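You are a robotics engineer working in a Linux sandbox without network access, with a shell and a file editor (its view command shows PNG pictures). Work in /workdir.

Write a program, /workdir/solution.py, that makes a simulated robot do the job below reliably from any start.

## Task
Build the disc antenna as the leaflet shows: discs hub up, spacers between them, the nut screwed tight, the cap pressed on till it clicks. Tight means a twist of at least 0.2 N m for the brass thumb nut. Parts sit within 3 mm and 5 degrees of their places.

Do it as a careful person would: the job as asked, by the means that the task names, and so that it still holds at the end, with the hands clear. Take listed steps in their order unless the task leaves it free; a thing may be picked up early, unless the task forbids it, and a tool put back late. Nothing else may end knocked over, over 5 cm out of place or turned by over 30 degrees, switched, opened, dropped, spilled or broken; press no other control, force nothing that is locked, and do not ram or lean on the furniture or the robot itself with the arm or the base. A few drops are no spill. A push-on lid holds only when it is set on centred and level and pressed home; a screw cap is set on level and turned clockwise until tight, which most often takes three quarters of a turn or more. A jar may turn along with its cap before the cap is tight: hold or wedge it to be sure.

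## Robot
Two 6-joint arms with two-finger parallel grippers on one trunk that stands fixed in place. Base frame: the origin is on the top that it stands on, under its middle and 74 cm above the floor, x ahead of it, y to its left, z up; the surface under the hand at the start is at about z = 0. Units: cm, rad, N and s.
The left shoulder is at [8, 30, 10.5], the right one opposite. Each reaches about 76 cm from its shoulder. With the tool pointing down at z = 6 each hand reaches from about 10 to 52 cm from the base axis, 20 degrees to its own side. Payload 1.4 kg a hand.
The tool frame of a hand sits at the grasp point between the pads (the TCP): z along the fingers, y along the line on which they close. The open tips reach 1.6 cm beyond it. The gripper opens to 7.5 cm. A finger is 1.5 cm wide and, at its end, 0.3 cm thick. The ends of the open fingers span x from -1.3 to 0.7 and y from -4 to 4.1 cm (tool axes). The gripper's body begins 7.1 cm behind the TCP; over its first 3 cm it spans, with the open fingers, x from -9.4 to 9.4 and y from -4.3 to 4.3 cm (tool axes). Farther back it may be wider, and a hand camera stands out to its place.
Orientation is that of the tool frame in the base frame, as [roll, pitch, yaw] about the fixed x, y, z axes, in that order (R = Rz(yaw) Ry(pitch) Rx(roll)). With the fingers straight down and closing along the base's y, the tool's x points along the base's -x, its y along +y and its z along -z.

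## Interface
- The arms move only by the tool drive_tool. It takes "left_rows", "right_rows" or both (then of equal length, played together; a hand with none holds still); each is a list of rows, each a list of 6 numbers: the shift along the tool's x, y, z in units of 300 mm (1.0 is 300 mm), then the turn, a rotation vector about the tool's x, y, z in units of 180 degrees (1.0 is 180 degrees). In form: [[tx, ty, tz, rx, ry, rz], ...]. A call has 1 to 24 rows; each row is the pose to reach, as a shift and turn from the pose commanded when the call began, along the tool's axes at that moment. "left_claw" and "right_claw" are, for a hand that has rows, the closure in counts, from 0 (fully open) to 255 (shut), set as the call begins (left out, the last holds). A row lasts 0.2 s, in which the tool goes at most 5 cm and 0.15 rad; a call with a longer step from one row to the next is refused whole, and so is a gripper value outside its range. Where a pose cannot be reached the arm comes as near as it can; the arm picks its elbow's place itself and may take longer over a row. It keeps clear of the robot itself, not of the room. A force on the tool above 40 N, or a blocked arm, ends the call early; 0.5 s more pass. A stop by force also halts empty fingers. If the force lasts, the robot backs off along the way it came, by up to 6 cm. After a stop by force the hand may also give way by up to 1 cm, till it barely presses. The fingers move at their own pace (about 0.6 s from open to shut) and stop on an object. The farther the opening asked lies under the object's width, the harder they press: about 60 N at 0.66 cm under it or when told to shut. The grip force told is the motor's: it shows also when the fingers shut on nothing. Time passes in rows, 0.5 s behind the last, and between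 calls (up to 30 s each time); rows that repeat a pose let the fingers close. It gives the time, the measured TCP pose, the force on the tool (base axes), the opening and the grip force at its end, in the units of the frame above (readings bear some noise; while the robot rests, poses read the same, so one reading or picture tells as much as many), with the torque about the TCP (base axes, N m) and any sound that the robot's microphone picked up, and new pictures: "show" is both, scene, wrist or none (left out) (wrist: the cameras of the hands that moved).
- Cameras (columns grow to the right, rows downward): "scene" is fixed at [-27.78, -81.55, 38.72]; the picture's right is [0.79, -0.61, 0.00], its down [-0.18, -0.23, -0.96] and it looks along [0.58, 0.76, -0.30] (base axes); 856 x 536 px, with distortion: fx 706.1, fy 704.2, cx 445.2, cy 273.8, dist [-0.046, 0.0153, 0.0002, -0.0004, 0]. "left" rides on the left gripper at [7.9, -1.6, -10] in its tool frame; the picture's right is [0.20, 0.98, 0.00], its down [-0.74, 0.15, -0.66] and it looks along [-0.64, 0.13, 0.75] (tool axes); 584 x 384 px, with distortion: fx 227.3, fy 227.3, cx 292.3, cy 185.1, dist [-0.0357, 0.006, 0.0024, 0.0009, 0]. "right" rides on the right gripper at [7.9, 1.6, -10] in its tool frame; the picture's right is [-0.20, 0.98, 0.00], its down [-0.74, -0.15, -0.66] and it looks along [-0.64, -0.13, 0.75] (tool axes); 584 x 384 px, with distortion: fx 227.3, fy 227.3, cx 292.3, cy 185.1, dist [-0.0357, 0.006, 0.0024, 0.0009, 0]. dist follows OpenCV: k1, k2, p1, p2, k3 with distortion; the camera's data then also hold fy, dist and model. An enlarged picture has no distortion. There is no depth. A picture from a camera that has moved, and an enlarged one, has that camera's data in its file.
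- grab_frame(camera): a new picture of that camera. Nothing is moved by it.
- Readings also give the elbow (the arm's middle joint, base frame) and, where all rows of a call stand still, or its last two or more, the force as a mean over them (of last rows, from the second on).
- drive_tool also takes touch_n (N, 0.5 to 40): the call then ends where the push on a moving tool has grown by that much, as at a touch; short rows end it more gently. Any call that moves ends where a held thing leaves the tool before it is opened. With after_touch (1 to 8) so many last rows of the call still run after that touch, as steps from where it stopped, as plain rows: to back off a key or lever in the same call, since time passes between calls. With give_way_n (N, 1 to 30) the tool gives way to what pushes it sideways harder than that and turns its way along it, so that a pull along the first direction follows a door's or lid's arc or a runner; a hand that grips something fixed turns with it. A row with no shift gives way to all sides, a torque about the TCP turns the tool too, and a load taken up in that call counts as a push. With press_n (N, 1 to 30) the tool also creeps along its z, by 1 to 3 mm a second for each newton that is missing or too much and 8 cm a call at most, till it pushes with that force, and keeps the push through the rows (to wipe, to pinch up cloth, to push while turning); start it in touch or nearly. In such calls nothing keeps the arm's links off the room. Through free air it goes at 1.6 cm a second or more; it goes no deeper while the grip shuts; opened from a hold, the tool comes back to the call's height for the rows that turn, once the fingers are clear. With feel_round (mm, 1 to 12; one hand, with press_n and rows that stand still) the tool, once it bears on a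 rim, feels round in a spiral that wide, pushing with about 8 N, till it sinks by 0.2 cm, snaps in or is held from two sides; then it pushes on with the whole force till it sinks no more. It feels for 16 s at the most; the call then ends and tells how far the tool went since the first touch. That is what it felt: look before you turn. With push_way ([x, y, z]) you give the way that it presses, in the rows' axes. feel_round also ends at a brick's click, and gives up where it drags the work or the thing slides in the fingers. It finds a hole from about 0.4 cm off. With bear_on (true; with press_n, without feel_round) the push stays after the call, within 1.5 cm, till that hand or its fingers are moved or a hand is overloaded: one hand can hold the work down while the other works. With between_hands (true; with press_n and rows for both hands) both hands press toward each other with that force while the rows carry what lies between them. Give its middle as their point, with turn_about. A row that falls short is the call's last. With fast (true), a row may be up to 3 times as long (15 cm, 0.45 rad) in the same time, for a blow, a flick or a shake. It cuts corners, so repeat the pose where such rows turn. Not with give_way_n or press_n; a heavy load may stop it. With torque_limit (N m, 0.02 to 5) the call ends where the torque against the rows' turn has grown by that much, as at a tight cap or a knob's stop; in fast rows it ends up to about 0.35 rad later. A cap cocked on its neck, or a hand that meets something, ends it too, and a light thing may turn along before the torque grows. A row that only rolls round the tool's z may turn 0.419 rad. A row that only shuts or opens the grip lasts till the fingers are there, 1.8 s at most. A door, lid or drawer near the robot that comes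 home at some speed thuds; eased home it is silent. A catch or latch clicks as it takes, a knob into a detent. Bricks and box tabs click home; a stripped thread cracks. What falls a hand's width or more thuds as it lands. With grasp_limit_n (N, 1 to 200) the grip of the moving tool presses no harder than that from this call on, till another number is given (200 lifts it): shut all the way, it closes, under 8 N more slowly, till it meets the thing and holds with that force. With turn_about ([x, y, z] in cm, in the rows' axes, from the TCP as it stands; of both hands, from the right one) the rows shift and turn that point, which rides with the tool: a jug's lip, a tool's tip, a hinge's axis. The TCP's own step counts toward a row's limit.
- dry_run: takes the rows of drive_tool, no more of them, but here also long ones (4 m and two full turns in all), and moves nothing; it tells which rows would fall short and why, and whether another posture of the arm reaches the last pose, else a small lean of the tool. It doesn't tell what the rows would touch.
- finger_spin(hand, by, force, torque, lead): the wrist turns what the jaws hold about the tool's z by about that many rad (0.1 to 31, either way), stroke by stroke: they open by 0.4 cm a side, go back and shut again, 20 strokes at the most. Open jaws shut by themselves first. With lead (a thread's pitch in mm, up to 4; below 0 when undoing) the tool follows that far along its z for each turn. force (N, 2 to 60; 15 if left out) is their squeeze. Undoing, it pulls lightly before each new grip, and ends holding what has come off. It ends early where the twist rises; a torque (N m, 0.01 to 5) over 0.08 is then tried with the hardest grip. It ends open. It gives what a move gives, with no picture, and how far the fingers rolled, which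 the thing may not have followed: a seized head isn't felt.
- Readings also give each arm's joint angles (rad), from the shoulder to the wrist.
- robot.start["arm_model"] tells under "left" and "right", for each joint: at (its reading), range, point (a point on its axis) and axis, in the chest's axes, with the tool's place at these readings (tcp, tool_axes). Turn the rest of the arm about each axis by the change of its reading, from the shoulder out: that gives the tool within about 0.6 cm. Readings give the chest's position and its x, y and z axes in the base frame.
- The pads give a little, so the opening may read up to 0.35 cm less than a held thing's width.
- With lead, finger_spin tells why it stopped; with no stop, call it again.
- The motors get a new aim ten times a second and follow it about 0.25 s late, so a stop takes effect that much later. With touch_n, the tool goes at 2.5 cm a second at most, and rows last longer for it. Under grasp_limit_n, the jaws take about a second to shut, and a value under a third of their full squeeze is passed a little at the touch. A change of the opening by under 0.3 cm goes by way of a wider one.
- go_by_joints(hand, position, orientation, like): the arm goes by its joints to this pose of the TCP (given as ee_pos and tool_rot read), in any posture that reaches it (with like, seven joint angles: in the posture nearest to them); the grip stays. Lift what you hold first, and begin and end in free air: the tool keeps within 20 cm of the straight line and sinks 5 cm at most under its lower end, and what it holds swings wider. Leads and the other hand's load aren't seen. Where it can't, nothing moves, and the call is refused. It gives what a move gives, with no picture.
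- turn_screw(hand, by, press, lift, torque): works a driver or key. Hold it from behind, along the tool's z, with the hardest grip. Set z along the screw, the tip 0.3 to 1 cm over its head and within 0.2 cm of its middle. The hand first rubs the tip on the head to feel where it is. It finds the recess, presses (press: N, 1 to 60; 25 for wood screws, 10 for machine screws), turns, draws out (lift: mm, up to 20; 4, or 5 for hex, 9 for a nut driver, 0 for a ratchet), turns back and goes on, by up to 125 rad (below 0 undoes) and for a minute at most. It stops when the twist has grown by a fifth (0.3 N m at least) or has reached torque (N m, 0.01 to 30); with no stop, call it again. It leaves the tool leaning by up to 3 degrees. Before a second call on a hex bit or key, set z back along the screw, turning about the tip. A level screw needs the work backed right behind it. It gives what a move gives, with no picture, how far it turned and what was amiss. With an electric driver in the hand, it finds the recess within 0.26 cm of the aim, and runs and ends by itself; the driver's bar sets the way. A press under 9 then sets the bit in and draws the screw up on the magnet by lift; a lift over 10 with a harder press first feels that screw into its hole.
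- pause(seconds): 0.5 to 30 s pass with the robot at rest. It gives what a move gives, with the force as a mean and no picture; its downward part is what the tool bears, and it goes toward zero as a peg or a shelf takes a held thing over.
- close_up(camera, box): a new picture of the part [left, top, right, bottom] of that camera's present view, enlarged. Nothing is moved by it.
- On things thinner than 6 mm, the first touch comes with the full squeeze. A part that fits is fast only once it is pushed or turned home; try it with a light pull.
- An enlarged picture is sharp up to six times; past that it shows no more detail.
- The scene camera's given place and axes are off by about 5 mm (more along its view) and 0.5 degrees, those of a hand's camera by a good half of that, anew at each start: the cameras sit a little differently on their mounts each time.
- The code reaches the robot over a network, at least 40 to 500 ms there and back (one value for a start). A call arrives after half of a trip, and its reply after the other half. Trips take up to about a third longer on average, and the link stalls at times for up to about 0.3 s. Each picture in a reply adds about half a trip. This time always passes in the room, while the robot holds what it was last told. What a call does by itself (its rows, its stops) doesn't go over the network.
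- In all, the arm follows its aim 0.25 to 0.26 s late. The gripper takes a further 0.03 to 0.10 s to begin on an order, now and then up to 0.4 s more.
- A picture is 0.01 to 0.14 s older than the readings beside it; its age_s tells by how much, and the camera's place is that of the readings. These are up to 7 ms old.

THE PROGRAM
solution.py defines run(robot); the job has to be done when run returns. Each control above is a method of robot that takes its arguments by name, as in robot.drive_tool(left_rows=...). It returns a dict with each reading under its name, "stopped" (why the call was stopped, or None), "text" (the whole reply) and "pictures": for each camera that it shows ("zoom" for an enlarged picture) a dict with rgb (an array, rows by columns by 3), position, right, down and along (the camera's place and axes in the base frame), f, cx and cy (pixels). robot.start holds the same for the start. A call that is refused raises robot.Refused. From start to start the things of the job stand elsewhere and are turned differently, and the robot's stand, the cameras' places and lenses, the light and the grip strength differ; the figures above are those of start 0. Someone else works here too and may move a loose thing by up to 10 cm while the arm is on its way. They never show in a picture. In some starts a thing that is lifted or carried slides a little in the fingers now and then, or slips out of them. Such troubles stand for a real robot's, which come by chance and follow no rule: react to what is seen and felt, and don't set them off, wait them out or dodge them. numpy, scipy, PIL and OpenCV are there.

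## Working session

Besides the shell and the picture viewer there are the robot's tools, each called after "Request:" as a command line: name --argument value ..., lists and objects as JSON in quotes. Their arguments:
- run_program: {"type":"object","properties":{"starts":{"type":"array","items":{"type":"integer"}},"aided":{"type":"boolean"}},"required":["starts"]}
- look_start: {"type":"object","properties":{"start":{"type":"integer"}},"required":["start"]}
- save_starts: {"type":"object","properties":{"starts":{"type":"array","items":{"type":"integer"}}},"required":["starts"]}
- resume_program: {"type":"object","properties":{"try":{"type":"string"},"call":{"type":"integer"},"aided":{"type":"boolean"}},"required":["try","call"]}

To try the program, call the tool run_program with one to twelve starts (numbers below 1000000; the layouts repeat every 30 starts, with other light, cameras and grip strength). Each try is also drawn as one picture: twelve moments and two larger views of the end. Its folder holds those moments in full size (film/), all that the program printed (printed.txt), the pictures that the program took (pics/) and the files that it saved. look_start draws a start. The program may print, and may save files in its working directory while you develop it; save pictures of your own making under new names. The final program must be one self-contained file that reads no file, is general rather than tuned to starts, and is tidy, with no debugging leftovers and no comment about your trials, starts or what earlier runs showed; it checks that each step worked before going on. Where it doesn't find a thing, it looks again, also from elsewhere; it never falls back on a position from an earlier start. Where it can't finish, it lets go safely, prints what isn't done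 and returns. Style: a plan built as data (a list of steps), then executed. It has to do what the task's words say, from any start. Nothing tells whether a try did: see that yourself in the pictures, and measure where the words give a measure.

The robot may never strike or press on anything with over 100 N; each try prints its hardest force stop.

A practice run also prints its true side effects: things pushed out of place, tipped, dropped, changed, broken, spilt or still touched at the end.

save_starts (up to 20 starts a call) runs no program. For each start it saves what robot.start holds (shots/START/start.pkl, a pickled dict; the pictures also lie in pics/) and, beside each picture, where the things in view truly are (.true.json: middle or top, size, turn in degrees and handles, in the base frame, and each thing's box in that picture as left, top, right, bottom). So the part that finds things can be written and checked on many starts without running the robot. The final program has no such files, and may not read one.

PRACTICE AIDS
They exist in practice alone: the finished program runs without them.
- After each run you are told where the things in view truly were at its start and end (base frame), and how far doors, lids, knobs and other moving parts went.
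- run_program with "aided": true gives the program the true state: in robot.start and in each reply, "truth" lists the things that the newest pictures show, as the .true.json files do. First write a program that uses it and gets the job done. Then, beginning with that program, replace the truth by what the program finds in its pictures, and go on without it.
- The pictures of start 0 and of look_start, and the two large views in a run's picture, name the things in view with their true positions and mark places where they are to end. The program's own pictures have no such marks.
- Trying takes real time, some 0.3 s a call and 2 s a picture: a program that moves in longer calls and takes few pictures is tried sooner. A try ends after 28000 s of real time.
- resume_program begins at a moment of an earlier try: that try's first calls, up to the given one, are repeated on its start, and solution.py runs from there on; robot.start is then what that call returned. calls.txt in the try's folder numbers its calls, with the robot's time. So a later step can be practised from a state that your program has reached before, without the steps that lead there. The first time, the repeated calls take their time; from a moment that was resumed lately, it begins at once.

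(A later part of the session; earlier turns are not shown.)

```bash
cd /workdir && cat src/b_shapes.py
```

```text
# ---------------------------------------------------------------- the rod and the fingers

GROOVES = -0.26 - 0.1 * np.arange(27)
THREAD_END = -2.985
SHAFT = Solid([(0.295, 0.295, -2.95, -0.35)], rims=False)
ROD_END = Solid([(0.295, 0.295, -2.95, -0.3), (0.24, 0.195, -0.3, 0.0)], [(0.195, 0.0)], rims=False)


def match_thread(view, fit, spread, step):
    """Shift a rod along itself and along the view until its grooves and their ends meet the picture's."""
    tip, axis = fit.base, fit.axis
    toward = unit(np.cross(np.cross(axis, view.eye - tip), axis))
    a = np.linspace(-0.7, 0.7, 21)[:, None]
    heights = np.arange(-3.6 - spread, 0.6 + spread, 0.004)
    pixels = view.project(tip + heights[:, None, None] * axis
                          + 0.28 * (toward * np.cos(a) + np.cross(axis, toward) * np.sin(a)))
    seen = view.clear(pixels, 1).all(1)
    light = np.log(sample(view.rgb, pixels).sum(-1) + 30).mean(1)
    dark = ndimage.gaussian_filter1d(light, 10) - light
    dip = dark - (np.roll(dark, 12) + np.roll(dark, -12)) / 2
    groove, end = (np.tanh(dip / 0.04) - 0.4) * seen, 2 * np.tanh(dark / 0.25) * seen
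    front = tip + 0.26 * toward + axis * SHAFT.middle
    stretch = np.exp(np.arange(-spread, spread, step) / norm(front - view.eye))[:, None, None]
    shift = np.arange(-spread, spread, step / 4)[:, None]

    def total(values, places):
        return np.interp(SHAFT.middle + shift + (places - SHAFT.middle) / stretch, heights, values).sum(2)

    score = total(groove, GROOVES) + total(end, np.array([THREAD_END]))
    i, j = np.unravel_index(score.argmax(), score.shape)
    moved = view.eye + (front + axis * shift[j, 0] - view.eye) * stretch[i, 0, 0]
    return Fit(tip + moved - front, axis, score[i, j])


def find_rod(view, tip, axis, spread):
    """The threaded end of the rod within spread cm of a guess, or None. The fit's base is the rod's tip.

    The grooves tell the range, given how the rod tips toward the camera; that is left as guessed.
    """
    def sides(place, shift_sd):
        return fit_solid(view, SHAFT, place, axis, shift_sd, 3 * DEG, 8, 0.02 * DEG)

    places, _ = likely_places(view, ROD_END, tip, axis, spread, 5)
    rough = max((match_thread(view, sides(place, 0.2), spread + 0.3, 0.04) for place in places), key=lambda f: f.score)
    outline = sides(rough.base, 0.08)
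    fit = match_thread(view, outline, 0.35, 0.01)
    if fit.score < 4 or outline.score < 0.35:
        return None
    sight = view.eye - fit.base - fit.axis * ROD_END.middle
    side = nodding(view, fit.base, fit.axis)[3:]
    slips = np.array([np.r_[sight / np.tan(angle(sight, fit.axis)), side] * 5 * DEG,
                      np.r_[0, 0, 0, np.cross(side, fit.axis)] * 0.2 * DEG, np.r_[0, 0, 0, fit.axis],
                      np.r_[unit(sight) * 0.04, 0, 0, 0], np.r_[side * 0.02, 0, 0, 0], np.r_[fit.axis * 0.08, 0, 0, 0]])
    fit.certainty = inverse(slips.T @ slips)
    return fit


class Fingertip:
    """The outline of a finger's end, from the middle of its pad, in tool axes."""

    radius, middle, height = 0.4, 0.8, 1.6
    LINES = np.array([[[0.59, 0, 1.55], [-0.46, 0, 1.57]], [[-0.46, 0, 1.57], [-1.4, 0, 0.57]],
                      [[0.64, 0.262, 1.49], [0.68, 0.51, 0.0]], [[0.59, 0.01, 1.55], [0.59, 0.24, 1.56]]])
    SECTIONS = [(1.57, -0.46, 0.65, 0.29), (-0.6, -2.5, 0.8, 0.65), (-3.5, -5.5, 1.0, 1.8), (-6.5, -9.4, 1.2, 2.7)]

    def __init__(self, side):
        self.mirror = np.array([1.0, side, 1.0])

    def edges(self, base, axis, eye, step):
        points, ways = [], []
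        for a, b in self.LINES * self.mirror:
            t = np.linspace(0.1, 0.9, 3 + int(norm(b - a) / step))[:, None]
            points.append(base + a + (b - a) * t)
            ways.append(unit(b - a) + 0 * t)
        return np.vstack(points), np.vstack(ways)

    def pad(self, width):
        return np.array([0.0, width / 2, 0.0]) * self.mirror

    def bodies(self, width):
        cuts = [[[x, y, z] for x in (back, front) for y in (0, thick)] for z, back, front, thick in self.SECTIONS]
        return [np.array(a + b) * self.mirror + self.pad(width) for a, b in zip(cuts, cuts[1:])]


FINGERS = (Fingertip(1), Fingertip(-1))
RAIL = np.array([[x, y, z] for x in (-9.4, 1.2) for y in (-4.8, 4.8) for z in (-5.6, -11.0)])
PAD_CORNER = np.array([0.59, 0.0, 1.55])


# ---------------------------------------------------------------- the parts

class Kind:
    """A kind of part: its shape and colour, the diameter that is gripped, and how low the fingers reach on it."""

    def __init__(self, name, solid, colour, width, grip_level, axis_sd):
        self.name, self.solid, self.colour = name, solid, colour
        self.width, self.grip_level, self.axis_sd = width, grip_level, axis_sd * DEG
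        self.seated = round(solid.height, 1)


def disc(name, radius, colour):
    solid = Solid([(radius, radius, 0, 0.15), (0.79, 0.79, 0.15, 1.19)], [(0.33, 1.19), (0.385, 1.19)])
    return Kind(name, solid, colour, 1.58, 0.3, 0.2)


LARGE_DISC = disc("large silver disc", 4.8, "pale")
COPPER_DISC = disc("copper disc", 3.4, "copper")
GOLD_DISC = disc("gold disc", 2.7, "gold")
SMALL_DISC = disc("small silver disc", 2.1, "pale")
WHITE_SPACER = Kind("white spacer", Solid([(0.75, 0.75, 0, 1.09)], [(0.36, 1.09)]), "pale", 1.5, 0.2, 1.5)
BLACK_SPACER = Kind("black spacer", Solid([(0.745, 0.745, 0, 2.0)], [(0.39, 2.0)]), "black", 1.5, 0.8, 1.0)
NUT = Kind("brass thumb nut", Solid([(0.8, 0.8, 0, 0.45), (1.297, 1.297, 0.45, 1.4)], [(0.33, 1.4)]),
           "gold", 2.6, 0.35, 1.0)
CAP = Kind("red cap", Solid([(0.7, 0.7, 0, 1.34), (0.7, 0.53, 1.34, 1.61)], [(0.7, 1.11)]), "red", 1.4, 0.45, 5.0)
KINDS = (LARGE_DISC, COPPER_DISC, GOLD_DISC, SMALL_DISC, WHITE_SPACER, BLACK_SPACER, NUT, CAP)

TRAY_FLOOR, FOOT_SIDE, FOOT_TOP, COLLAR_TOP, ROD_TOP = 0.4, 11.0, 1.5, 2.7, 20.7


def hand_grey(view):
    """The colour in which the grey rail of the hand shows in a whole picture."""
    return view.rgb[335:375, 230:350].reshape(-1, 3).mean(0) + 3


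def colour_masks(rgb, grey, seen):
    """Sort pixels by colour."""
    rgb = rgb + 3
    red = np.log(rgb[..., 0] / rgb[..., 1] * grey[1] / grey[0])
    blue = np.log(rgb[..., 2] / rgb[..., 1] * grey[1] / grey[2])
    bench = red < -0.13
    light = rgb[..., 1] / np.median(rgb[..., 1][seen & bench] if (seen & bench).any() else rgb[..., 1])
    warm = ~bench & (red - blue > 0.36)
    plain = ~bench & ~warm
    masks = {"pale": plain & (light > 0.85), "black": (plain & (light < 0.95)) | (~warm & (light < 0.45)),
             "red": warm & (red > 0.3) & (blue > -0.45 * red), "gold": warm & (blue < -1.8 * red),
             "copper": warm & (blue <= -0.45 * red) & (blue >= -1.8 * red),
             "tray": bench & (blue < 0.02), "table": bench & (blue >= 0.02)}
    return {name: mask & seen for name, mask in masks.items()}


class Map:
    """A whole picture laid out on a level plane, sorted by colour."""

    CORNER, SIZE, CELL = np.array([-2.0, -66.0]), (64, 132), 0.125

    def __init__(self, view, level):
        self.view, self.level = view, level
        grid = self.place(np.stack(np.indices([int(n / self.CELL) for n in self.SIZE]), -1))
        pixels = view.project(grid)
        way = grid - view.eye
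        self.seen = view.clear(pixels, 2) & (way @ view.axes[:, 2] > 0.5 * norm(way, axis=-1)) & (
            norm(way, axis=-1) < 2.6 * view.eye[2] + 5)
        self.masks = colour_masks(sample(view.rgb, pixels), hand_grey(view), self.seen)

    def place(self, cells):
        return np.concatenate([self.CORNER + cells * self.CELL, 0 * cells[..., :1] + self.level], -1)

    def share(self, mask, point, *radii):
        """How much of some circles round a point lies in a mask."""
        rings = np.array([[point + heading(a) * r for a in np.arange(24) * np.pi / 12] for r in radii])
        return sample(np.float32(mask), ((rings[..., :2] - self.CORNER) / self.CELL)[..., ::-1]).mean()

    def blots(self, mask):
        """The middles and radii of the round patches of a mask."""
        mask = ndimage.binary_closing(mask, iterations=1)
        holes, count = ndimage.label(~mask)
        mask |= (np.bincount(holes.ravel(), minlength=count + 1) * self.CELL ** 2 < 3.0)[holes]
        depth = cv2.GaussianBlur(cv2.distanceTransform(np.uint8(mask), cv2.DIST_L2, 5), (0, 0), 1.0) * self.CELL
        cells = np.argwhere((depth == ndimage.maximum_filter(depth, 9)) & (depth > 0.4) & (depth < 7))
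        blots = []
        for cell in sorted(cells, key=lambda c: -depth[tuple(c)]):
            if all(norm(self.place(cell) - point) > radius + 0.5 for point, radius in blots):
                blots.append((self.place(cell), depth[tuple(cell)] + 0.06))
        return blots

    def sightings(self):
        """What may be parts: (how doubtful, kind, where its underside would be on a tray), the surest first."""
        found = []
        patches = [(colour, self.masks[colour]) for colour in sorted({kind.colour for kind in KINDS})]
        for colour, mask in patches + [("pale", self.masks["pale"] | self.masks["table"])]:
            for point, radius in self.blots(mask):
                same, seen, tray, table = (self.share(m, point, 1.3 * radius + 0.6, 1.3 * radius + 1.3) for m in (
                    mask, self.seen, self.masks["tray"], self.masks["table"]))
                height = TRAY_FLOOR + (0.15 if radius > 1.7 else 0.8)
                base = self.view.on_level(self.view.project(point), height) * [1, 1, 0] + UP * TRAY_FLOOR
                for kind in KINDS:
                    misfit = abs(radius - kind.solid.radius) / (0.22 + 0.15 * kind.solid.radius)
                    doubt = misfit + 5 * same + 3 * (1 - seen) + 2 * (seen - tray - table) + 0.6 * table
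                    if kind.colour == colour and misfit < 1.5 and doubt < 2.5:
                        found.append((doubt, kind, base))
        sightings = []
        for doubt, kind, base in sorted(found, key=lambda f: f[0]):
            if all(other is not kind or norm(base - place) > 1.4 for _, other, place in sightings):
                sightings.append((doubt, kind, base))
        return sightings

    def foot(self):
        """How well the best dark square on the bench fits the antenna's foot, and its middle."""
        shrink = 4
        size = (self.seen.shape[1] // shrink, self.seen.shape[0] // shrink)
        dark, bench = (cv2.resize(np.float32(mask), size, interpolation=cv2.INTER_AREA) for mask in (
            self.masks["black"], self.masks["table"] | self.masks["tray"]))
        offsets = (np.stack(np.indices((41, 41)), -1) - 20) * shrink * self.CELL
        best = (0.0, None)
        for yaw in np.arange(0, 90, 7.5) * DEG:
            out = np.abs(offsets @ spin(UP * yaw)[:2, :2]).max(-1) - FOOT_SIDE / 2
            rim, around = np.float32((out < 0) & (out > -1.5)), np.float32((out > 0.5) & (out < 2.0))
            score = (cv2.filter2D(dark - bench, -1, rim / rim.sum(), borderType=cv2.BORDER_CONSTANT)
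                     + cv2.filter2D(bench - dark, -1, around / around.sum(), borderType=cv2.BORDER_CONSTANT)) / 2
            _, top, _, (column, row) = cv2.minMaxLoc(score)
            if top > best[0]:
                best = (top, self.place((np.array([row, column]) + 0.5) * shrink - 0.5))
        return best
```

```bash
cd /workdir && cat src/c_arm.py
```

```text
# ---------------------------------------------------------------- the arms

class Trouble(Exception):
    """A step did not work out; the message says what was seen or felt."""


class Chain:
    """The kinematics of an arm's six joints."""

    def __init__(self, model, chest):
        self.used = [i for i, axis in enumerate(model["axis"]) if norm(axis) > 0.5]
        self.at, self.limits = np.array(model["at"])[self.used], np.array(model["range"])[self.used]
        self.points = np.array(model["point"])[self.used] + chest
        self.axes = unit(np.array(model["axis"])[self.used])
        self.tool = pose_of(np.array(model["tcp"]) + chest, spin(rotvec(np.array(model["tool_axes"]).T)))

    def place(self, joints):
        """The axes of the joints, a point on each, and the tool's pose."""
        link, axes, points = np.eye(4), [], []
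        for axis, point, turn in zip(self.axes, self.points, joints - self.at):
            axes.append(link[:3, :3] @ axis)
            points.append(carry(link, point))
            link = link @ turn_about(point, spin(axis * turn))
        return np.array(axes), np.array(points), link @ self.tool

    def solve(self, pose, joints, spare=0.0):
        """The joint angles that come nearest to a pose, and whether they reach it."""
        weight = np.array([1, 1, 1, 20, 20, 20.0])
        for _ in range(30):
            axes, points, tool = self.place(joints)
            miss = gap_between(tool, pose) * weight
            slopes = np.hstack([np.cross(axes, tool[:3, 3] - points), axes]) * weight
            step = np.linalg.solve(slopes @ slopes.T + 0.3 * np.eye(6), slopes @ miss)
            before, joints = joints, np.clip(joints + step / max(1, np.abs(step).max() / 0.4),
                                             self.limits[:, 0] + spare, self.limits[:, 1] - spare)
            if norm(joints - before) < 1e-4:
                break
        return joints, norm(miss) < 0.05


class Arm:
    """An arm with its camera. Poses are those on the table, as far as the arm has learnt its own errors.

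    One filter holds these errors, each in units of its likely size, and last the place of the rod.
    """

    PLAY = np.array([0.08, 0.15, 0.2, 0.62, 0.45, 0.5]) * DEG

    def __init__(self, robot, side):
        self.robot, self.side, self.sign = robot, side, 1 if side == "left" else -1
        self.chain = Chain(robot.start["arm_model"][side], np.array(robot.start["chest position"]))
        self.root = self.chain.points[0] * [1, 1, 0]
        self.read(robot.start)
        self.order, self.aim, self.push, self.droop = self.reading, self.joints, np.zeros(6), np.zeros(6)
        count = len(self.error_modes(self.joints)[0]) + 2
        self.errors, self.doubt = np.zeros(count), np.eye(count)
        self.lens = robot.start["pictures"][side]
        self.mount = inverse(self.reading) @ self.camera_pose(self.lens)
        self.mount_shift = np.zeros(3)
        self.held = None

    def read(self, reply):
        self.reply = reply
        self.reading = pose_of(reply[self.side + "_ee_pos"],
                               Rotation.from_euler("xyz", reply[self.side + "_tool_rot"]).as_matrix())
        self.joints = self.chain.solve(self.reading, np.array(reply[self.side + "_joint angles"])[self.chain.used])[0]
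        self.width = reply[self.side + "_width"]

    # -------- learning its errors

    def error_modes(self, joints):
        """What each error does: a turn, a point on that turn's axis, and a shift.

        The arm stands askew, its joints are offset and sag, the hand sits askew, and up at the rod all is a bit other.
        """
        axes, points, tool = self.chain.place(joints)
        tcp, nothing = tool[:3, 3], np.zeros(3)
        sags = (np.cross(tcp - points, -UP) * axes).sum(1) / 30 * [0, 0.5, 0.5, 0.5, 0, 0]
        raised = np.clip((tcp[2] - 9) / 5, 0, 1) * np.clip((tool[2, 2] + 0.98) / 0.06, 0, 1)
        turns = [(axis * size, self.root) for axis, size in zip(np.eye(3), (0.3, 0.5))]
        for axis, point, offset, sag in zip(axes, points, (0.4, 0.6, 0.8, 1.3, 1.6, 2.5), sags):
            turns += [(axis * offset, point), (axis * sag, point)]
        turns += [(axis * 0.3, tcp) for axis in (*tool[:3, :3].T, axes[3] * raised, np.cross(axes[3], UP) * raised)]
        shifts = [UP * 0.3, UP * 0.12 * raised, *tool[:3, :3].T * 0.15]
        return np.array([(turn * DEG, point, nothing) for turn, point in turns]
                        + [(nothing, nothing, shift) for shift in shifts]).swapaxes(0, 1)

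    def correction(self, joints):
        """What takes a pose as it is read to the pose on the table."""
        turns, points, shifts = self.error_modes(joints)
        total = pose_of(self.errors[:-2] @ shifts, np.eye(3))
        for turn, point in zip(turns * self.errors[:-2, None], points):
            if turn.any():
                total = total @ turn_about(point, spin(turn))
        return total

    @property
    def pose(self):
        return self.correction(self.joints) @ self.reading

    @property
    def rod(self):
        """Where this arm takes the rod's tip to be."""
        return np.r_[self.errors[-2:], ROD_TOP]

    def expect_rod(self, place):
        """Forget where the rod was; it is about here."""
        self.errors[-2:] = place[:2]
        self.doubt[-2:, :] = self.doubt[:, -2:] = 0
        self.doubt[-2:, -2:] = np.eye(2) * 3.0 ** 2

    def learn(self, fit, solid, level, axis_sd=0.0, on_rod=False, level_sd=0.0):
        """Learn from a thing that stands upright at a known level. Gives its fit anew, or None if it doesn't."""
        middle = fit.base + fit.axis * solid.middle
        turns, points, shifts = self.error_modes(self.joints)
        rows = slice(0 if on_rod else 2, 5)
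        slopes = np.vstack([np.c_[np.cross(turns, middle - points) + shifts, turns[:, :2]], -np.eye(5)[:2]]).T[rows]
        miss = np.r_[np.r_[self.rod[:2], level + solid.middle] - middle, np.cross(fit.axis, UP)[:2]][rows]
        blur = inverse(fit.certainty + np.diag([1, 1, 1, 1, 1, 1.0])) + np.diag([0, 0, level_sd, axis_sd, axis_sd, 0]) ** 2
        play = np.diag(np.repeat([0.05, 0.15 * DEG] if on_rod else [0.12, 0.35 * DEG], 3) ** 2)
        pull = np.linalg.solve(slopes @ self.doubt @ slopes.T + (blur + play)[rows, rows],
                               np.c_[miss, slopes @ self.doubt])
        print('      learn', miss * np.array([1, 1, 1, 57.3, 57.3])[rows], 'chi %.1f' % (miss @ pull[:, 0]))
        if miss @ pull[:, 0] > 35:
            return None
        before = self.correction(self.joints)
        self.errors = self.errors + self.doubt @ slopes.T @ pull[:, 0]
        self.doubt = self.doubt - self.doubt @ slopes.T @ pull[:, 1:]
        motion = blur[:, rows] @ pull[:, 0]
        axis = spin(motion[3:]) @ fit.axis
        return Fit(middle + motion[:3] - axis * solid.middle, axis, fit.score).carried(
            self.correction(self.joints) @ inverse(before))

    # -------- moving

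    def joints_for(self, pose, near=None, spare=0.0):
        """The joint readings at a pose, and whether the arm reaches it with so much to spare."""
        if near is None:
            away = pose[:3, 3] - 15 * pose[:3, 2] - self.root
            near = np.array([np.arctan2(away[1], away[0]), 0.3, 1.4, 0.9, 1.57, 0.0])
        for _ in range(2):
            near, reached = self.chain.solve(inverse(self.correction(near)) @ pose, near, spare)
        return near, reached

    def send(self, orders, opening=None, **limits):
        """Command these poses in turn. Tells whether nothing stopped the arm."""
        if opening is not None:
            limits[self.side + "_claw"] = int(np.clip(round((7.5 - opening) * 34), 0, 255))
        for first in range(0, len(orders), 24):
            steps = [inverse(self.order) @ pose for pose in orders[first:first + 24]]
            rows = [np.r_[step[:3, 3] / 30, rotvec(step[:3, :3]) / np.pi].tolist() for step in steps]
            self.read(self.robot.drive_tool(**{self.side + "_rows": rows}, **limits))
            if self.reply["stopped"] or "out of reach" in self.reply["text"]:
                self.order, self.aim, self.push = self.reading, self.joints, np.zeros(6)
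                return False
            self.order = orders[first:first + 24][-1]
        return True

    def drive(self, path, free, **limits):
        """Go through joint angles, aiming beyond each joint's play. In free air, learn how the joints droop."""
        self.aim = self.joints if free else self.aim
        orders = [self.order]
        for joints in path:
            self.push = np.clip(self.push + (joints - self.aim) / (0.1 * DEG), -1, 1)
            self.aim = joints
            orders += line(orders[-1], self.chain.place(joints + self.PLAY * self.push + self.droop)[2], 4.8, 0.145)
        arrived = self.send(orders[1:] + orders[-1:], **limits)
        if arrived and free:
            self.droop = self.droop + np.clip(0.4 * (self.aim - self.joints), -0.5 * DEG, 0.5 * DEG)
        return arrived

    def move(self, *poses, step=2.0, free=True, **limits):
        """Go in straight lines."""
        path = [self.joints if free else self.aim]
        for pose in poses:
            start = self.correction(path[-1]) @ self.chain.place(path[-1])[2]
            for waypoint in line(start, pose, step, 0.11):
                path.append(self.joints_for(waypoint, path[-1])[0])
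        return self.drive(path[1:], free, **limits)

    def travel(self, *poses, opening=None):
        """Go a long way, turning the joints evenly."""
        path = [self.joints]
        for pose in poses:
            start, goal = path[-1], self.joints_for(pose)[0]
            tools = [self.chain.place(joints)[2] for joints in np.linspace(start, goal, 7)]
            count = 1.2 * sum(norm(gap_between(a, b).reshape(2, 3), axis=1) for a, b in zip(tools, tools[1:]))
            path += list(np.linspace(start, goal, int((count / [4.0, 0.12]).max()) + 2)[1:])
        if not self.drive(path[1:] + path[-1:], True, opening=opening):
            raise Trouble(f"the {self.side} arm was stopped on its way: {self.reply['stopped'] or 'out of reach'}")

    def grip(self, opening, **limits):
        self.send([self.order] * 4, opening, **limits)

    # -------- looking

    @staticmethod
    def camera_pose(picture):
        axes = np.array([picture["right"], picture["down"], picture["along"]], float).T
        return pose_of(picture["position"], spin(rotvec(axes)))

    def view(self, picture, tool):
        camera = shifted(tool @ self.mount, -tool[:3, :3] @ self.mount_shift)
        view = View(picture, camera[:3, 3], camera[:3, :3])
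        view.tool = tool
        return view

    def placed(self, picture, fingers=True):
        view = self.view(picture, self.correction(self.joints) @ self.camera_pose(picture) @ inverse(self.mount))
        if fingers:
            view.block([carry(view.tool, body) for body in [RAIL] + FINGERS[0].bodies(self.width)
                        + FINGERS[1].bodies(self.width)])
        return view

    def look(self):
        return self.placed(self.robot.grab_frame(camera=self.side)["pictures"][self.side])

    def look_at(self, points, margin, fingers=True):
        """An enlarged picture of these points and so many cm around them."""
        wide = self.view(self.lens, self.pose)
        pixels = wide.project(points)
        border = margin * wide.scale(np.mean(points, 0))
        low, high = pixels.min(0) - border, pixels.max(0) + border
        size = wide.size * np.clip(((high - low) / wide.size).max(), 1 / 6, 1)
        corner = np.clip((low + high - size) / 2, 0, wide.size - size)
        box = [int(round(v)) for v in (*corner, *(corner + size))]
        return self.placed(self.robot.close_up(camera=self.side, box=box)["pictures"]["zoom"], fingers)

    def find_own_fingers(self):
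        """Measure where the camera sits against the open fingers. Tells whether both were seen well."""
        certainty, pull = np.eye(3) / 0.3 ** 2, np.zeros(3)
        for finger in FINGERS:
            pad = finger.pad(self.width)
            picture = self.look_at(carry(self.pose, [pad + [0, 0, 0.9]]), 0, fingers=False).picture
            fit = find_solid(self.view(picture, np.eye(4)), finger, pad, UP, 1.1, 1e-3)
            if fit.score < 0.7:
                return False
            certainty += fit.certainty[:3, :3]
            pull += fit.certainty[:3, :3] @ (fit.base - pad)
        self.mount_shift = self.mount_shift + np.linalg.solve(certainty, pull)
        return True
```

```bash
cd /workdir && cat src/d_job.py
```

```text
# ---------------------------------------------------------------- the job

def hand_balls(arm, width):
    """Balls (x, y, z, radius) that cover a hand, in tool axes."""
    finger = [(0.0, 0.15, 1.1, 0.5), (-0.6, 0.3, -0.4, 1.1), (-0.5, 0.7, -2.5, 1.4), (-3.0, 0.7, -2.7, 1.4),
              (-0.5, 1.2, -5.3, 1.8), (-4.2, 1.2, -5.5, 1.8), (-7.8, 1.2, -6.0, 1.8)]
    balls = [(x, side * (y + width / 2), z, r) for x, y, z, r in finger for side in (1, -1)]
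    balls += [(x, y, -8.6, 2.2) for x in (-0.8, -4.3, -7.8) for y in (-3, 0, 3)]
    balls += [(-4.3, 0, z, 3.3) for z in (-12, -15, -18)]
    balls += [(x, -0.2 * arm.sign * x, z, r) for x, z, r in ((8.7, -10.9, 1.7), (6, -11.5, 1), (3, -12, 1.2))]
    return np.array(balls)


def room_beside(balls, posts):
    """The least gap between balls and upright posts (x, y, radius, top)."""
    balls, posts = balls[:, None], np.array(posts)
    return (np.hypot(np.maximum(norm(balls[..., :2] - posts[:, :2], axis=2) - posts[:, 2], 0),
                     np.maximum(balls[..., 2] - posts[:, 3], 0)) - balls[..., 3]).min()


class Job:
    LOOKOUTS = [(22, 30, 0.0), (34, 30, 0.0), (25, 30, -0.9), (24, 38, 0.6), (33, 24, -0.5), (33, 39, 0.4),
                (22, 30, -1.4)]

    def __init__(self, robot):
        self.robot = robot
        self.arms = {side: Arm(robot, side) for side in ("left", "right")}
        self.stack = []

    # -------- what is where

    def seat(self):
        """The height of the top of what is on the rod."""
        return COLLAR_TOP + sum(kind.seated for kind in self.stack)

    def antenna(self, arm):
        """The antenna as far as it is built, as posts."""
        posts, level = [(7.0, FOOT_TOP), (0.4, ROD_TOP)], COLLAR_TOP
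        for kind in self.stack:
            posts.append((kind.solid.radius, level + (0.2 if kind.solid.radius > 2 else kind.seated)))
            level += kind.seated
        return [(*arm.rod[:2], radius, top) for radius, top in posts]

    def room(self, arm, pose, width, posts=()):
        """How much room the arm has at a pose; negative where it can't be there."""
        joints, reached = arm.joints_for(pose, spare=0.04)
        if not reached:
            return -9.0
        balls = hand_balls(arm, width)
        points = arm.chain.place(joints)[1]
        forearm = [(*(points[2] + (points[3] - points[2]) * t), 4.0) for t in np.linspace(0, 1, 7)]
        balls = np.vstack([np.c_[carry(pose, balls[:, :3]), balls[:, 3]], (*points[4], 5.0), forearm])
        robot = [(0, 0, 4.5, 80), (*arm.root[:2], 9.0, 16), (arm.root[0], -arm.root[1], 9.0, 36)]
        return min(room_beside(balls[:-7], robot) + 1, room_beside(balls, [robot[0], *posts]))

    def lookout(self, arm, index):
        x, y, azimuth = self.LOOKOUTS[index]
        return pose_of([x, y * arm.sign, 16.5], leaning(azimuth * arm.sign, 0.1))

    def find_foot(self, arm):
        for index in (2, 0, 6, 1):
            arm.travel(self.lookout(arm, index), opening=0.2)
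            score, middle = Map(arm.look(), FOOT_TOP - 0.3).foot()
            print("foot", index, score, middle)
            if score > 0.7:
                for each in self.arms.values():
                    each.expect_rod(middle)
                return
        raise Trouble("the antenna's foot is not in sight")

    def inspect(self, arm, kind, base, spread):
        """Look closely at a part that should stand about here."""
        solid = kind.solid
        view = arm.look_at(np.vstack(solid.bodies(base, UP)), 0.3 + spread)
        fit = find_solid(view, solid, base, UP, spread + 0.3, 5 * DEG)
        overlay('inspect', view, [(solid, fit)])
        print('inspect', kind.name, 'score %.2f' % fit.score, fit.base - base, np.cross(UP, fit.axis) / DEG)
        if fit.score < 0.55:
            return None
        fit = arm.learn(fit, solid, base[2], kind.axis_sd)
        return fit

    def calibrate(self, arm):
        print(arm.find_own_fingers(), arm.mount_shift)
        arm.travel(self.lookout(arm, 0), opening=0.2)
        before = arm.pose
        for doubt, kind, base in sorted(Map(arm.look(), 1.0).sightings()[:6], key=lambda s: s[1].axis_sd)[:3]:
            self.inspect(arm, kind, carry(arm.pose @ inverse(before), base) * [1, 1, 0] + UP * TRAY_FLOOR, 1.5)

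    def find_part(self, arm, kind):
        for index in range(len(self.LOOKOUTS)):
            if self.room(arm, self.lookout(arm, index), 0, self.antenna(arm)) < 3:
                continue
            arm.travel(self.lookout(arm, index), opening=0.2)
            sightings = Map(arm.look(), 1.0).sightings()
            for doubt, _, base in [s for s in sightings if s[1] is kind and s[2][1] * arm.sign > 0][:3]:
                print('sighting', index, doubt, base)
                fit = self.inspect(arm, kind, base, 1.5)
                if fit:
                    return fit.base, [(*(place + fit.base - base)[:2], other.solid.radius, place[2] + other.solid.height)
                                      for d, other, place in sightings if d < 1.2 and norm(place - base) > kind.solid.radius + 0.6]
        raise Trouble(f"no {kind.name} is in sight of the {arm.side} hand")

    # -------- picking up

    def bearing(self, arm, point):
        return np.arctan2(*(point - arm.root)[1::-1])

    def lean_at_rod(self, arm):
        for lean in np.arange(32, 56, 2) * DEG:
            if arm.joints_for(pose_of(arm.rod + UP * 3.5, leaning(self.bearing(arm, arm.rod), lean)), spare=0.03)[1]:
                return lean
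        raise Trouble(f"the {arm.side} arm does not reach the rod")

    def gripping(self, kind, base, azimuth, lean):
        """The pose in which the fingers take an upright part."""
        axes = leaning(azimuth, lean)
        return pose_of(base + UP * kind.grip_level - 0.15 * heading(azimuth) - axes @ PAD_CORNER, axes)

    def descend(self, arm, goal, heights, **limits):
        for height in heights:
            if not arm.move(shifted(goal, UP * height), **limits):
                return False
            if height < 1 and height > -1.1 or height == heights[-1]: print('  down', height, (gap_between(shifted(goal, UP * height), arm.pose).reshape(2, 3) @ spin(UP * self.bearing(arm, goal[:3, 3]))).ravel() * [1, 1, 1, 57, 57, 57], arm.reply[arm.side + '_force'] @ spin(UP * self.bearing(arm, goal[:3, 3])))
        return True

    def pick_up(self, arm, kind):
        base, others = self.find_part(arm, kind)
        lean, opening = self.lean_at_rod(arm), kind.width + 1.2
        radial = self.bearing(arm, base)

        def merit(azimuth):
            pose = self.gripping(kind, base, azimuth, lean)
            room = min(self.room(arm, pose, opening, others or [(0, 0, 0, 0)]) + 1, self.room(arm, pose, opening, self.antenna(arm)),
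                       self.room(arm, shifted(pose, UP * 6), opening, self.antenna(arm)))
            return min(room, 2.0) - 0.5 * abs(azimuth - radial)

        azimuth = max(radial + np.arange(-10, 11) * 10 * DEG, key=merit)
        print('azimuth', (azimuth - radial) / DEG, merit(azimuth), 'lean', lean / DEG)
        arm.travel(shifted(self.gripping(kind, base, azimuth, lean), UP * 6), opening=opening)
        for spread, height in ((1.5, kind.solid.height - kind.grip_level + 0.7), (0.4, None)):
            fit = self.inspect(arm, kind, base * [1, 1, 0] + UP * TRAY_FLOOR, spread)
            if not fit:
                raise Trouble(f"the {kind.name} is no longer where it was seen")
            base = fit.base
            goal = self.gripping(kind, base, azimuth, lean)
            if height:
                self.descend(arm, goal, [height + 1, height])
        self.descend(arm, goal, [0.9, 0.4, 0])
        arm.held = Fit(base, UP).carried(inverse(arm.pose))
        arm.grip(0)
        print('gripped', arm.width, arm.reply[arm.side + '_grasp_force'], gap_between(goal, arm.pose) * [1, 1, 1, 57, 57, 57])
        arm.move(shifted(goal, UP * 1.5), step=0.5, free=False)
        arm.move(shifted(goal, UP * 5))
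        self.check_held(arm, kind, 0.4)

    def check_held(self, arm, kind, spread):
        """See how the part lies in the fingers."""
        guess = arm.held.carried(arm.pose)
        view = arm.look_at(np.vstack(kind.solid.bodies(guess.base, guess.axis)), spread)
        fit = find_solid(view, kind.solid, guess.base, guess.axis, spread, min(5 * DEG, 3 * DEG ** 2 / kind.axis_sd))
        overlay('held', view, [(kind.solid, fit)])
        new = fit.carried(inverse(view.tool))
        print('held score %.2f' % fit.score, new.base, new.base - arm.held.base, np.cross(arm.held.axis, new.axis) / DEG, arm.width)
        if fit.score < 0.5:
            raise Trouble(f"the {kind.name} is not in the fingers")
        arm.held = new

    # -------- threading

    def see_rod(self, arm, kind, spread):
        tip = arm.rod
        view = arm.look_at([tip, tip - 3 * UP], 0.2 + 0.7 * spread)
        if arm.held:
            held = arm.held.carried(view.tool)
            view.block(kind.solid.bodies(held.base, held.axis), 6)
        if self.stack:
            top = self.stack[-1]
            view.block(top.solid.bodies(tip + UP * (self.seat() - top.seated - ROD_TOP), UP)[-1:], 0)
        fit = find_rod(view, tip, UP, spread)
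        overlay('rod', view, [(ROD_END, fit or Fit(tip, UP))])
        if not fit:
            print('no rod')
            return None
        frame = spin(UP * self.bearing(arm, tip))
        print('rod score %.1f' % fit.score, 'out/side/up', (fit.base - tip) @ frame, 'tilt', np.cross(UP, fit.axis) @ frame / DEG, 'eye', (view.eye - tip) @ frame)
        fit = arm.learn(fit, ROD_END, ROD_TOP, on_rod=True)
        if fit: print('      ->', (fit.base - tip) @ frame, (fit.base - arm.rod) @ frame, arm.rod)
        return fit

    def on_rod(self, arm, rod, azimuth):
        """The pose in which the held part's underside is on the rod's tip, and in line with it."""
        axes = leaning(azimuth, np.arctan2(-arm.held.axis[0], -arm.held.axis[2]))
        axes = swing(axes @ arm.held.axis, rod.axis) @ axes
        return pose_of(rod.base - axes @ arm.held.base, axes)

    def aside(self, arm, pose, distance):
        """A pose swung about the arm's base, toward the arm's own side."""
        return turn_about(arm.root, spin(UP * arm.sign * distance / norm((arm.rod - arm.root)[:2]))) @ pose

    def rise(self, arm):
        """A pose over the hand's own tray from which it can swing in over the rod."""
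        here = arm.pose[:3, 3]
        bearing = self.bearing(arm, here)
        out = np.clip(norm((here - arm.root)[:2]), 25, 38)
        return pose_of(arm.root + heading(bearing) * out + UP * 24.5, leaning(bearing, 35 * DEG))

    def meet_rod(self, arm):
        """Find the rod with the empty hand, and see it from both sides and from low down."""
        def over():
            azimuth = self.bearing(arm, arm.rod)
            return pose_of(arm.rod + UP * 3.5 - heading(azimuth), leaning(azimuth, self.lean_at_rod(arm)))

        arm.travel(self.rise(arm), self.aside(arm, over(), 7), opening=0.2)
        if not self.see_rod(arm, None, 3.5):
            raise Trouble("the rod is not in sight")
        for side, height in ((-7, 0), (0, 0), (7, 0), (6, -7)):
            arm.travel(self.aside(arm, shifted(over(), UP * height), side))
            self.see_rod(arm, None, 0.6)
        arm.travel(self.aside(arm, over(), 9), self.lookout(arm, 0))

    def start_on_rod(self, arm, kind):
        azimuth = self.bearing(arm, arm.rod)

        def beside(height):
            return self.aside(arm, shifted(self.on_rod(arm, Fit(arm.rod, UP), azimuth), UP * height), 6.7)

        arm.travel(self.rise(arm), beside(1.6))
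        self.check_held(arm, kind, 0.4)
        rod = self.see_rod(arm, kind, 1.0)
        if not rod:
            raise Trouble("the rod is not in sight")
        arm.move(beside(-4.5))
        self.see_rod(arm, kind, 0.5)
        arm.move(beside(1.8))
        rod = Fit(arm.rod, UP)
        self.descend(arm, self.on_rod(arm, rod, azimuth), [1.8, 1.3])
        if kind.solid.radius < 4:
            rod = self.see_rod(arm, kind, 0.5) or rod
        self.descend(arm, self.on_rod(arm, rod, azimuth), [0.9, 0.55, 0.25])
        self.check_held(arm, kind, 0.3)
        if kind.solid.radius < 2:
            rod = self.see_rod(arm, kind, 0.3) or rod
        return rod, azimuth

    def thread_on(self, arm, kind):
        rod, azimuth = self.start_on_rod(arm, kind)
        for out in (0, 0.18, -0.18, 0.36, -0.36):
            goal = shifted(self.on_rod(arm, rod, azimuth), heading(azimuth) * out)
            if out:
                self.descend(arm, goal, [1.0, 0.6, 0.25])
            self.descend(arm, goal, [-0.1, -0.4, -0.7], free=False, touch_n=20)
            if arm.pose[2, 3] < goal[2, 3] - 0.35:
                break
            print('MISSED')
            arm.move(shifted(arm.pose, UP * 1.0))
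        else:
            raise Trouble("does not go on")
        lowest = max(self.seat() - ROD_TOP + 0.15, -6.5)
        self.descend(arm, goal, np.linspace(-0.7, lowest, int(-lowest / 1.5) + 2)[1:], free=False, touch_n=20)
        self.check_held(arm, kind, 0.3)
        arm.grip(kind.width + 1.0)
        arm.held = None
        self.stack.append(kind)
        away = shifted(arm.pose, UP * 1.0 - heading(azimuth) * 1.0)
        arm.move(away, shifted(away, UP * 2 - heading(azimuth) * 6))
        arm.look()
        arm.travel(shifted(goal, UP * 2 - heading(azimuth) * 8), self.lookout(arm, 0), opening=0.2)
```

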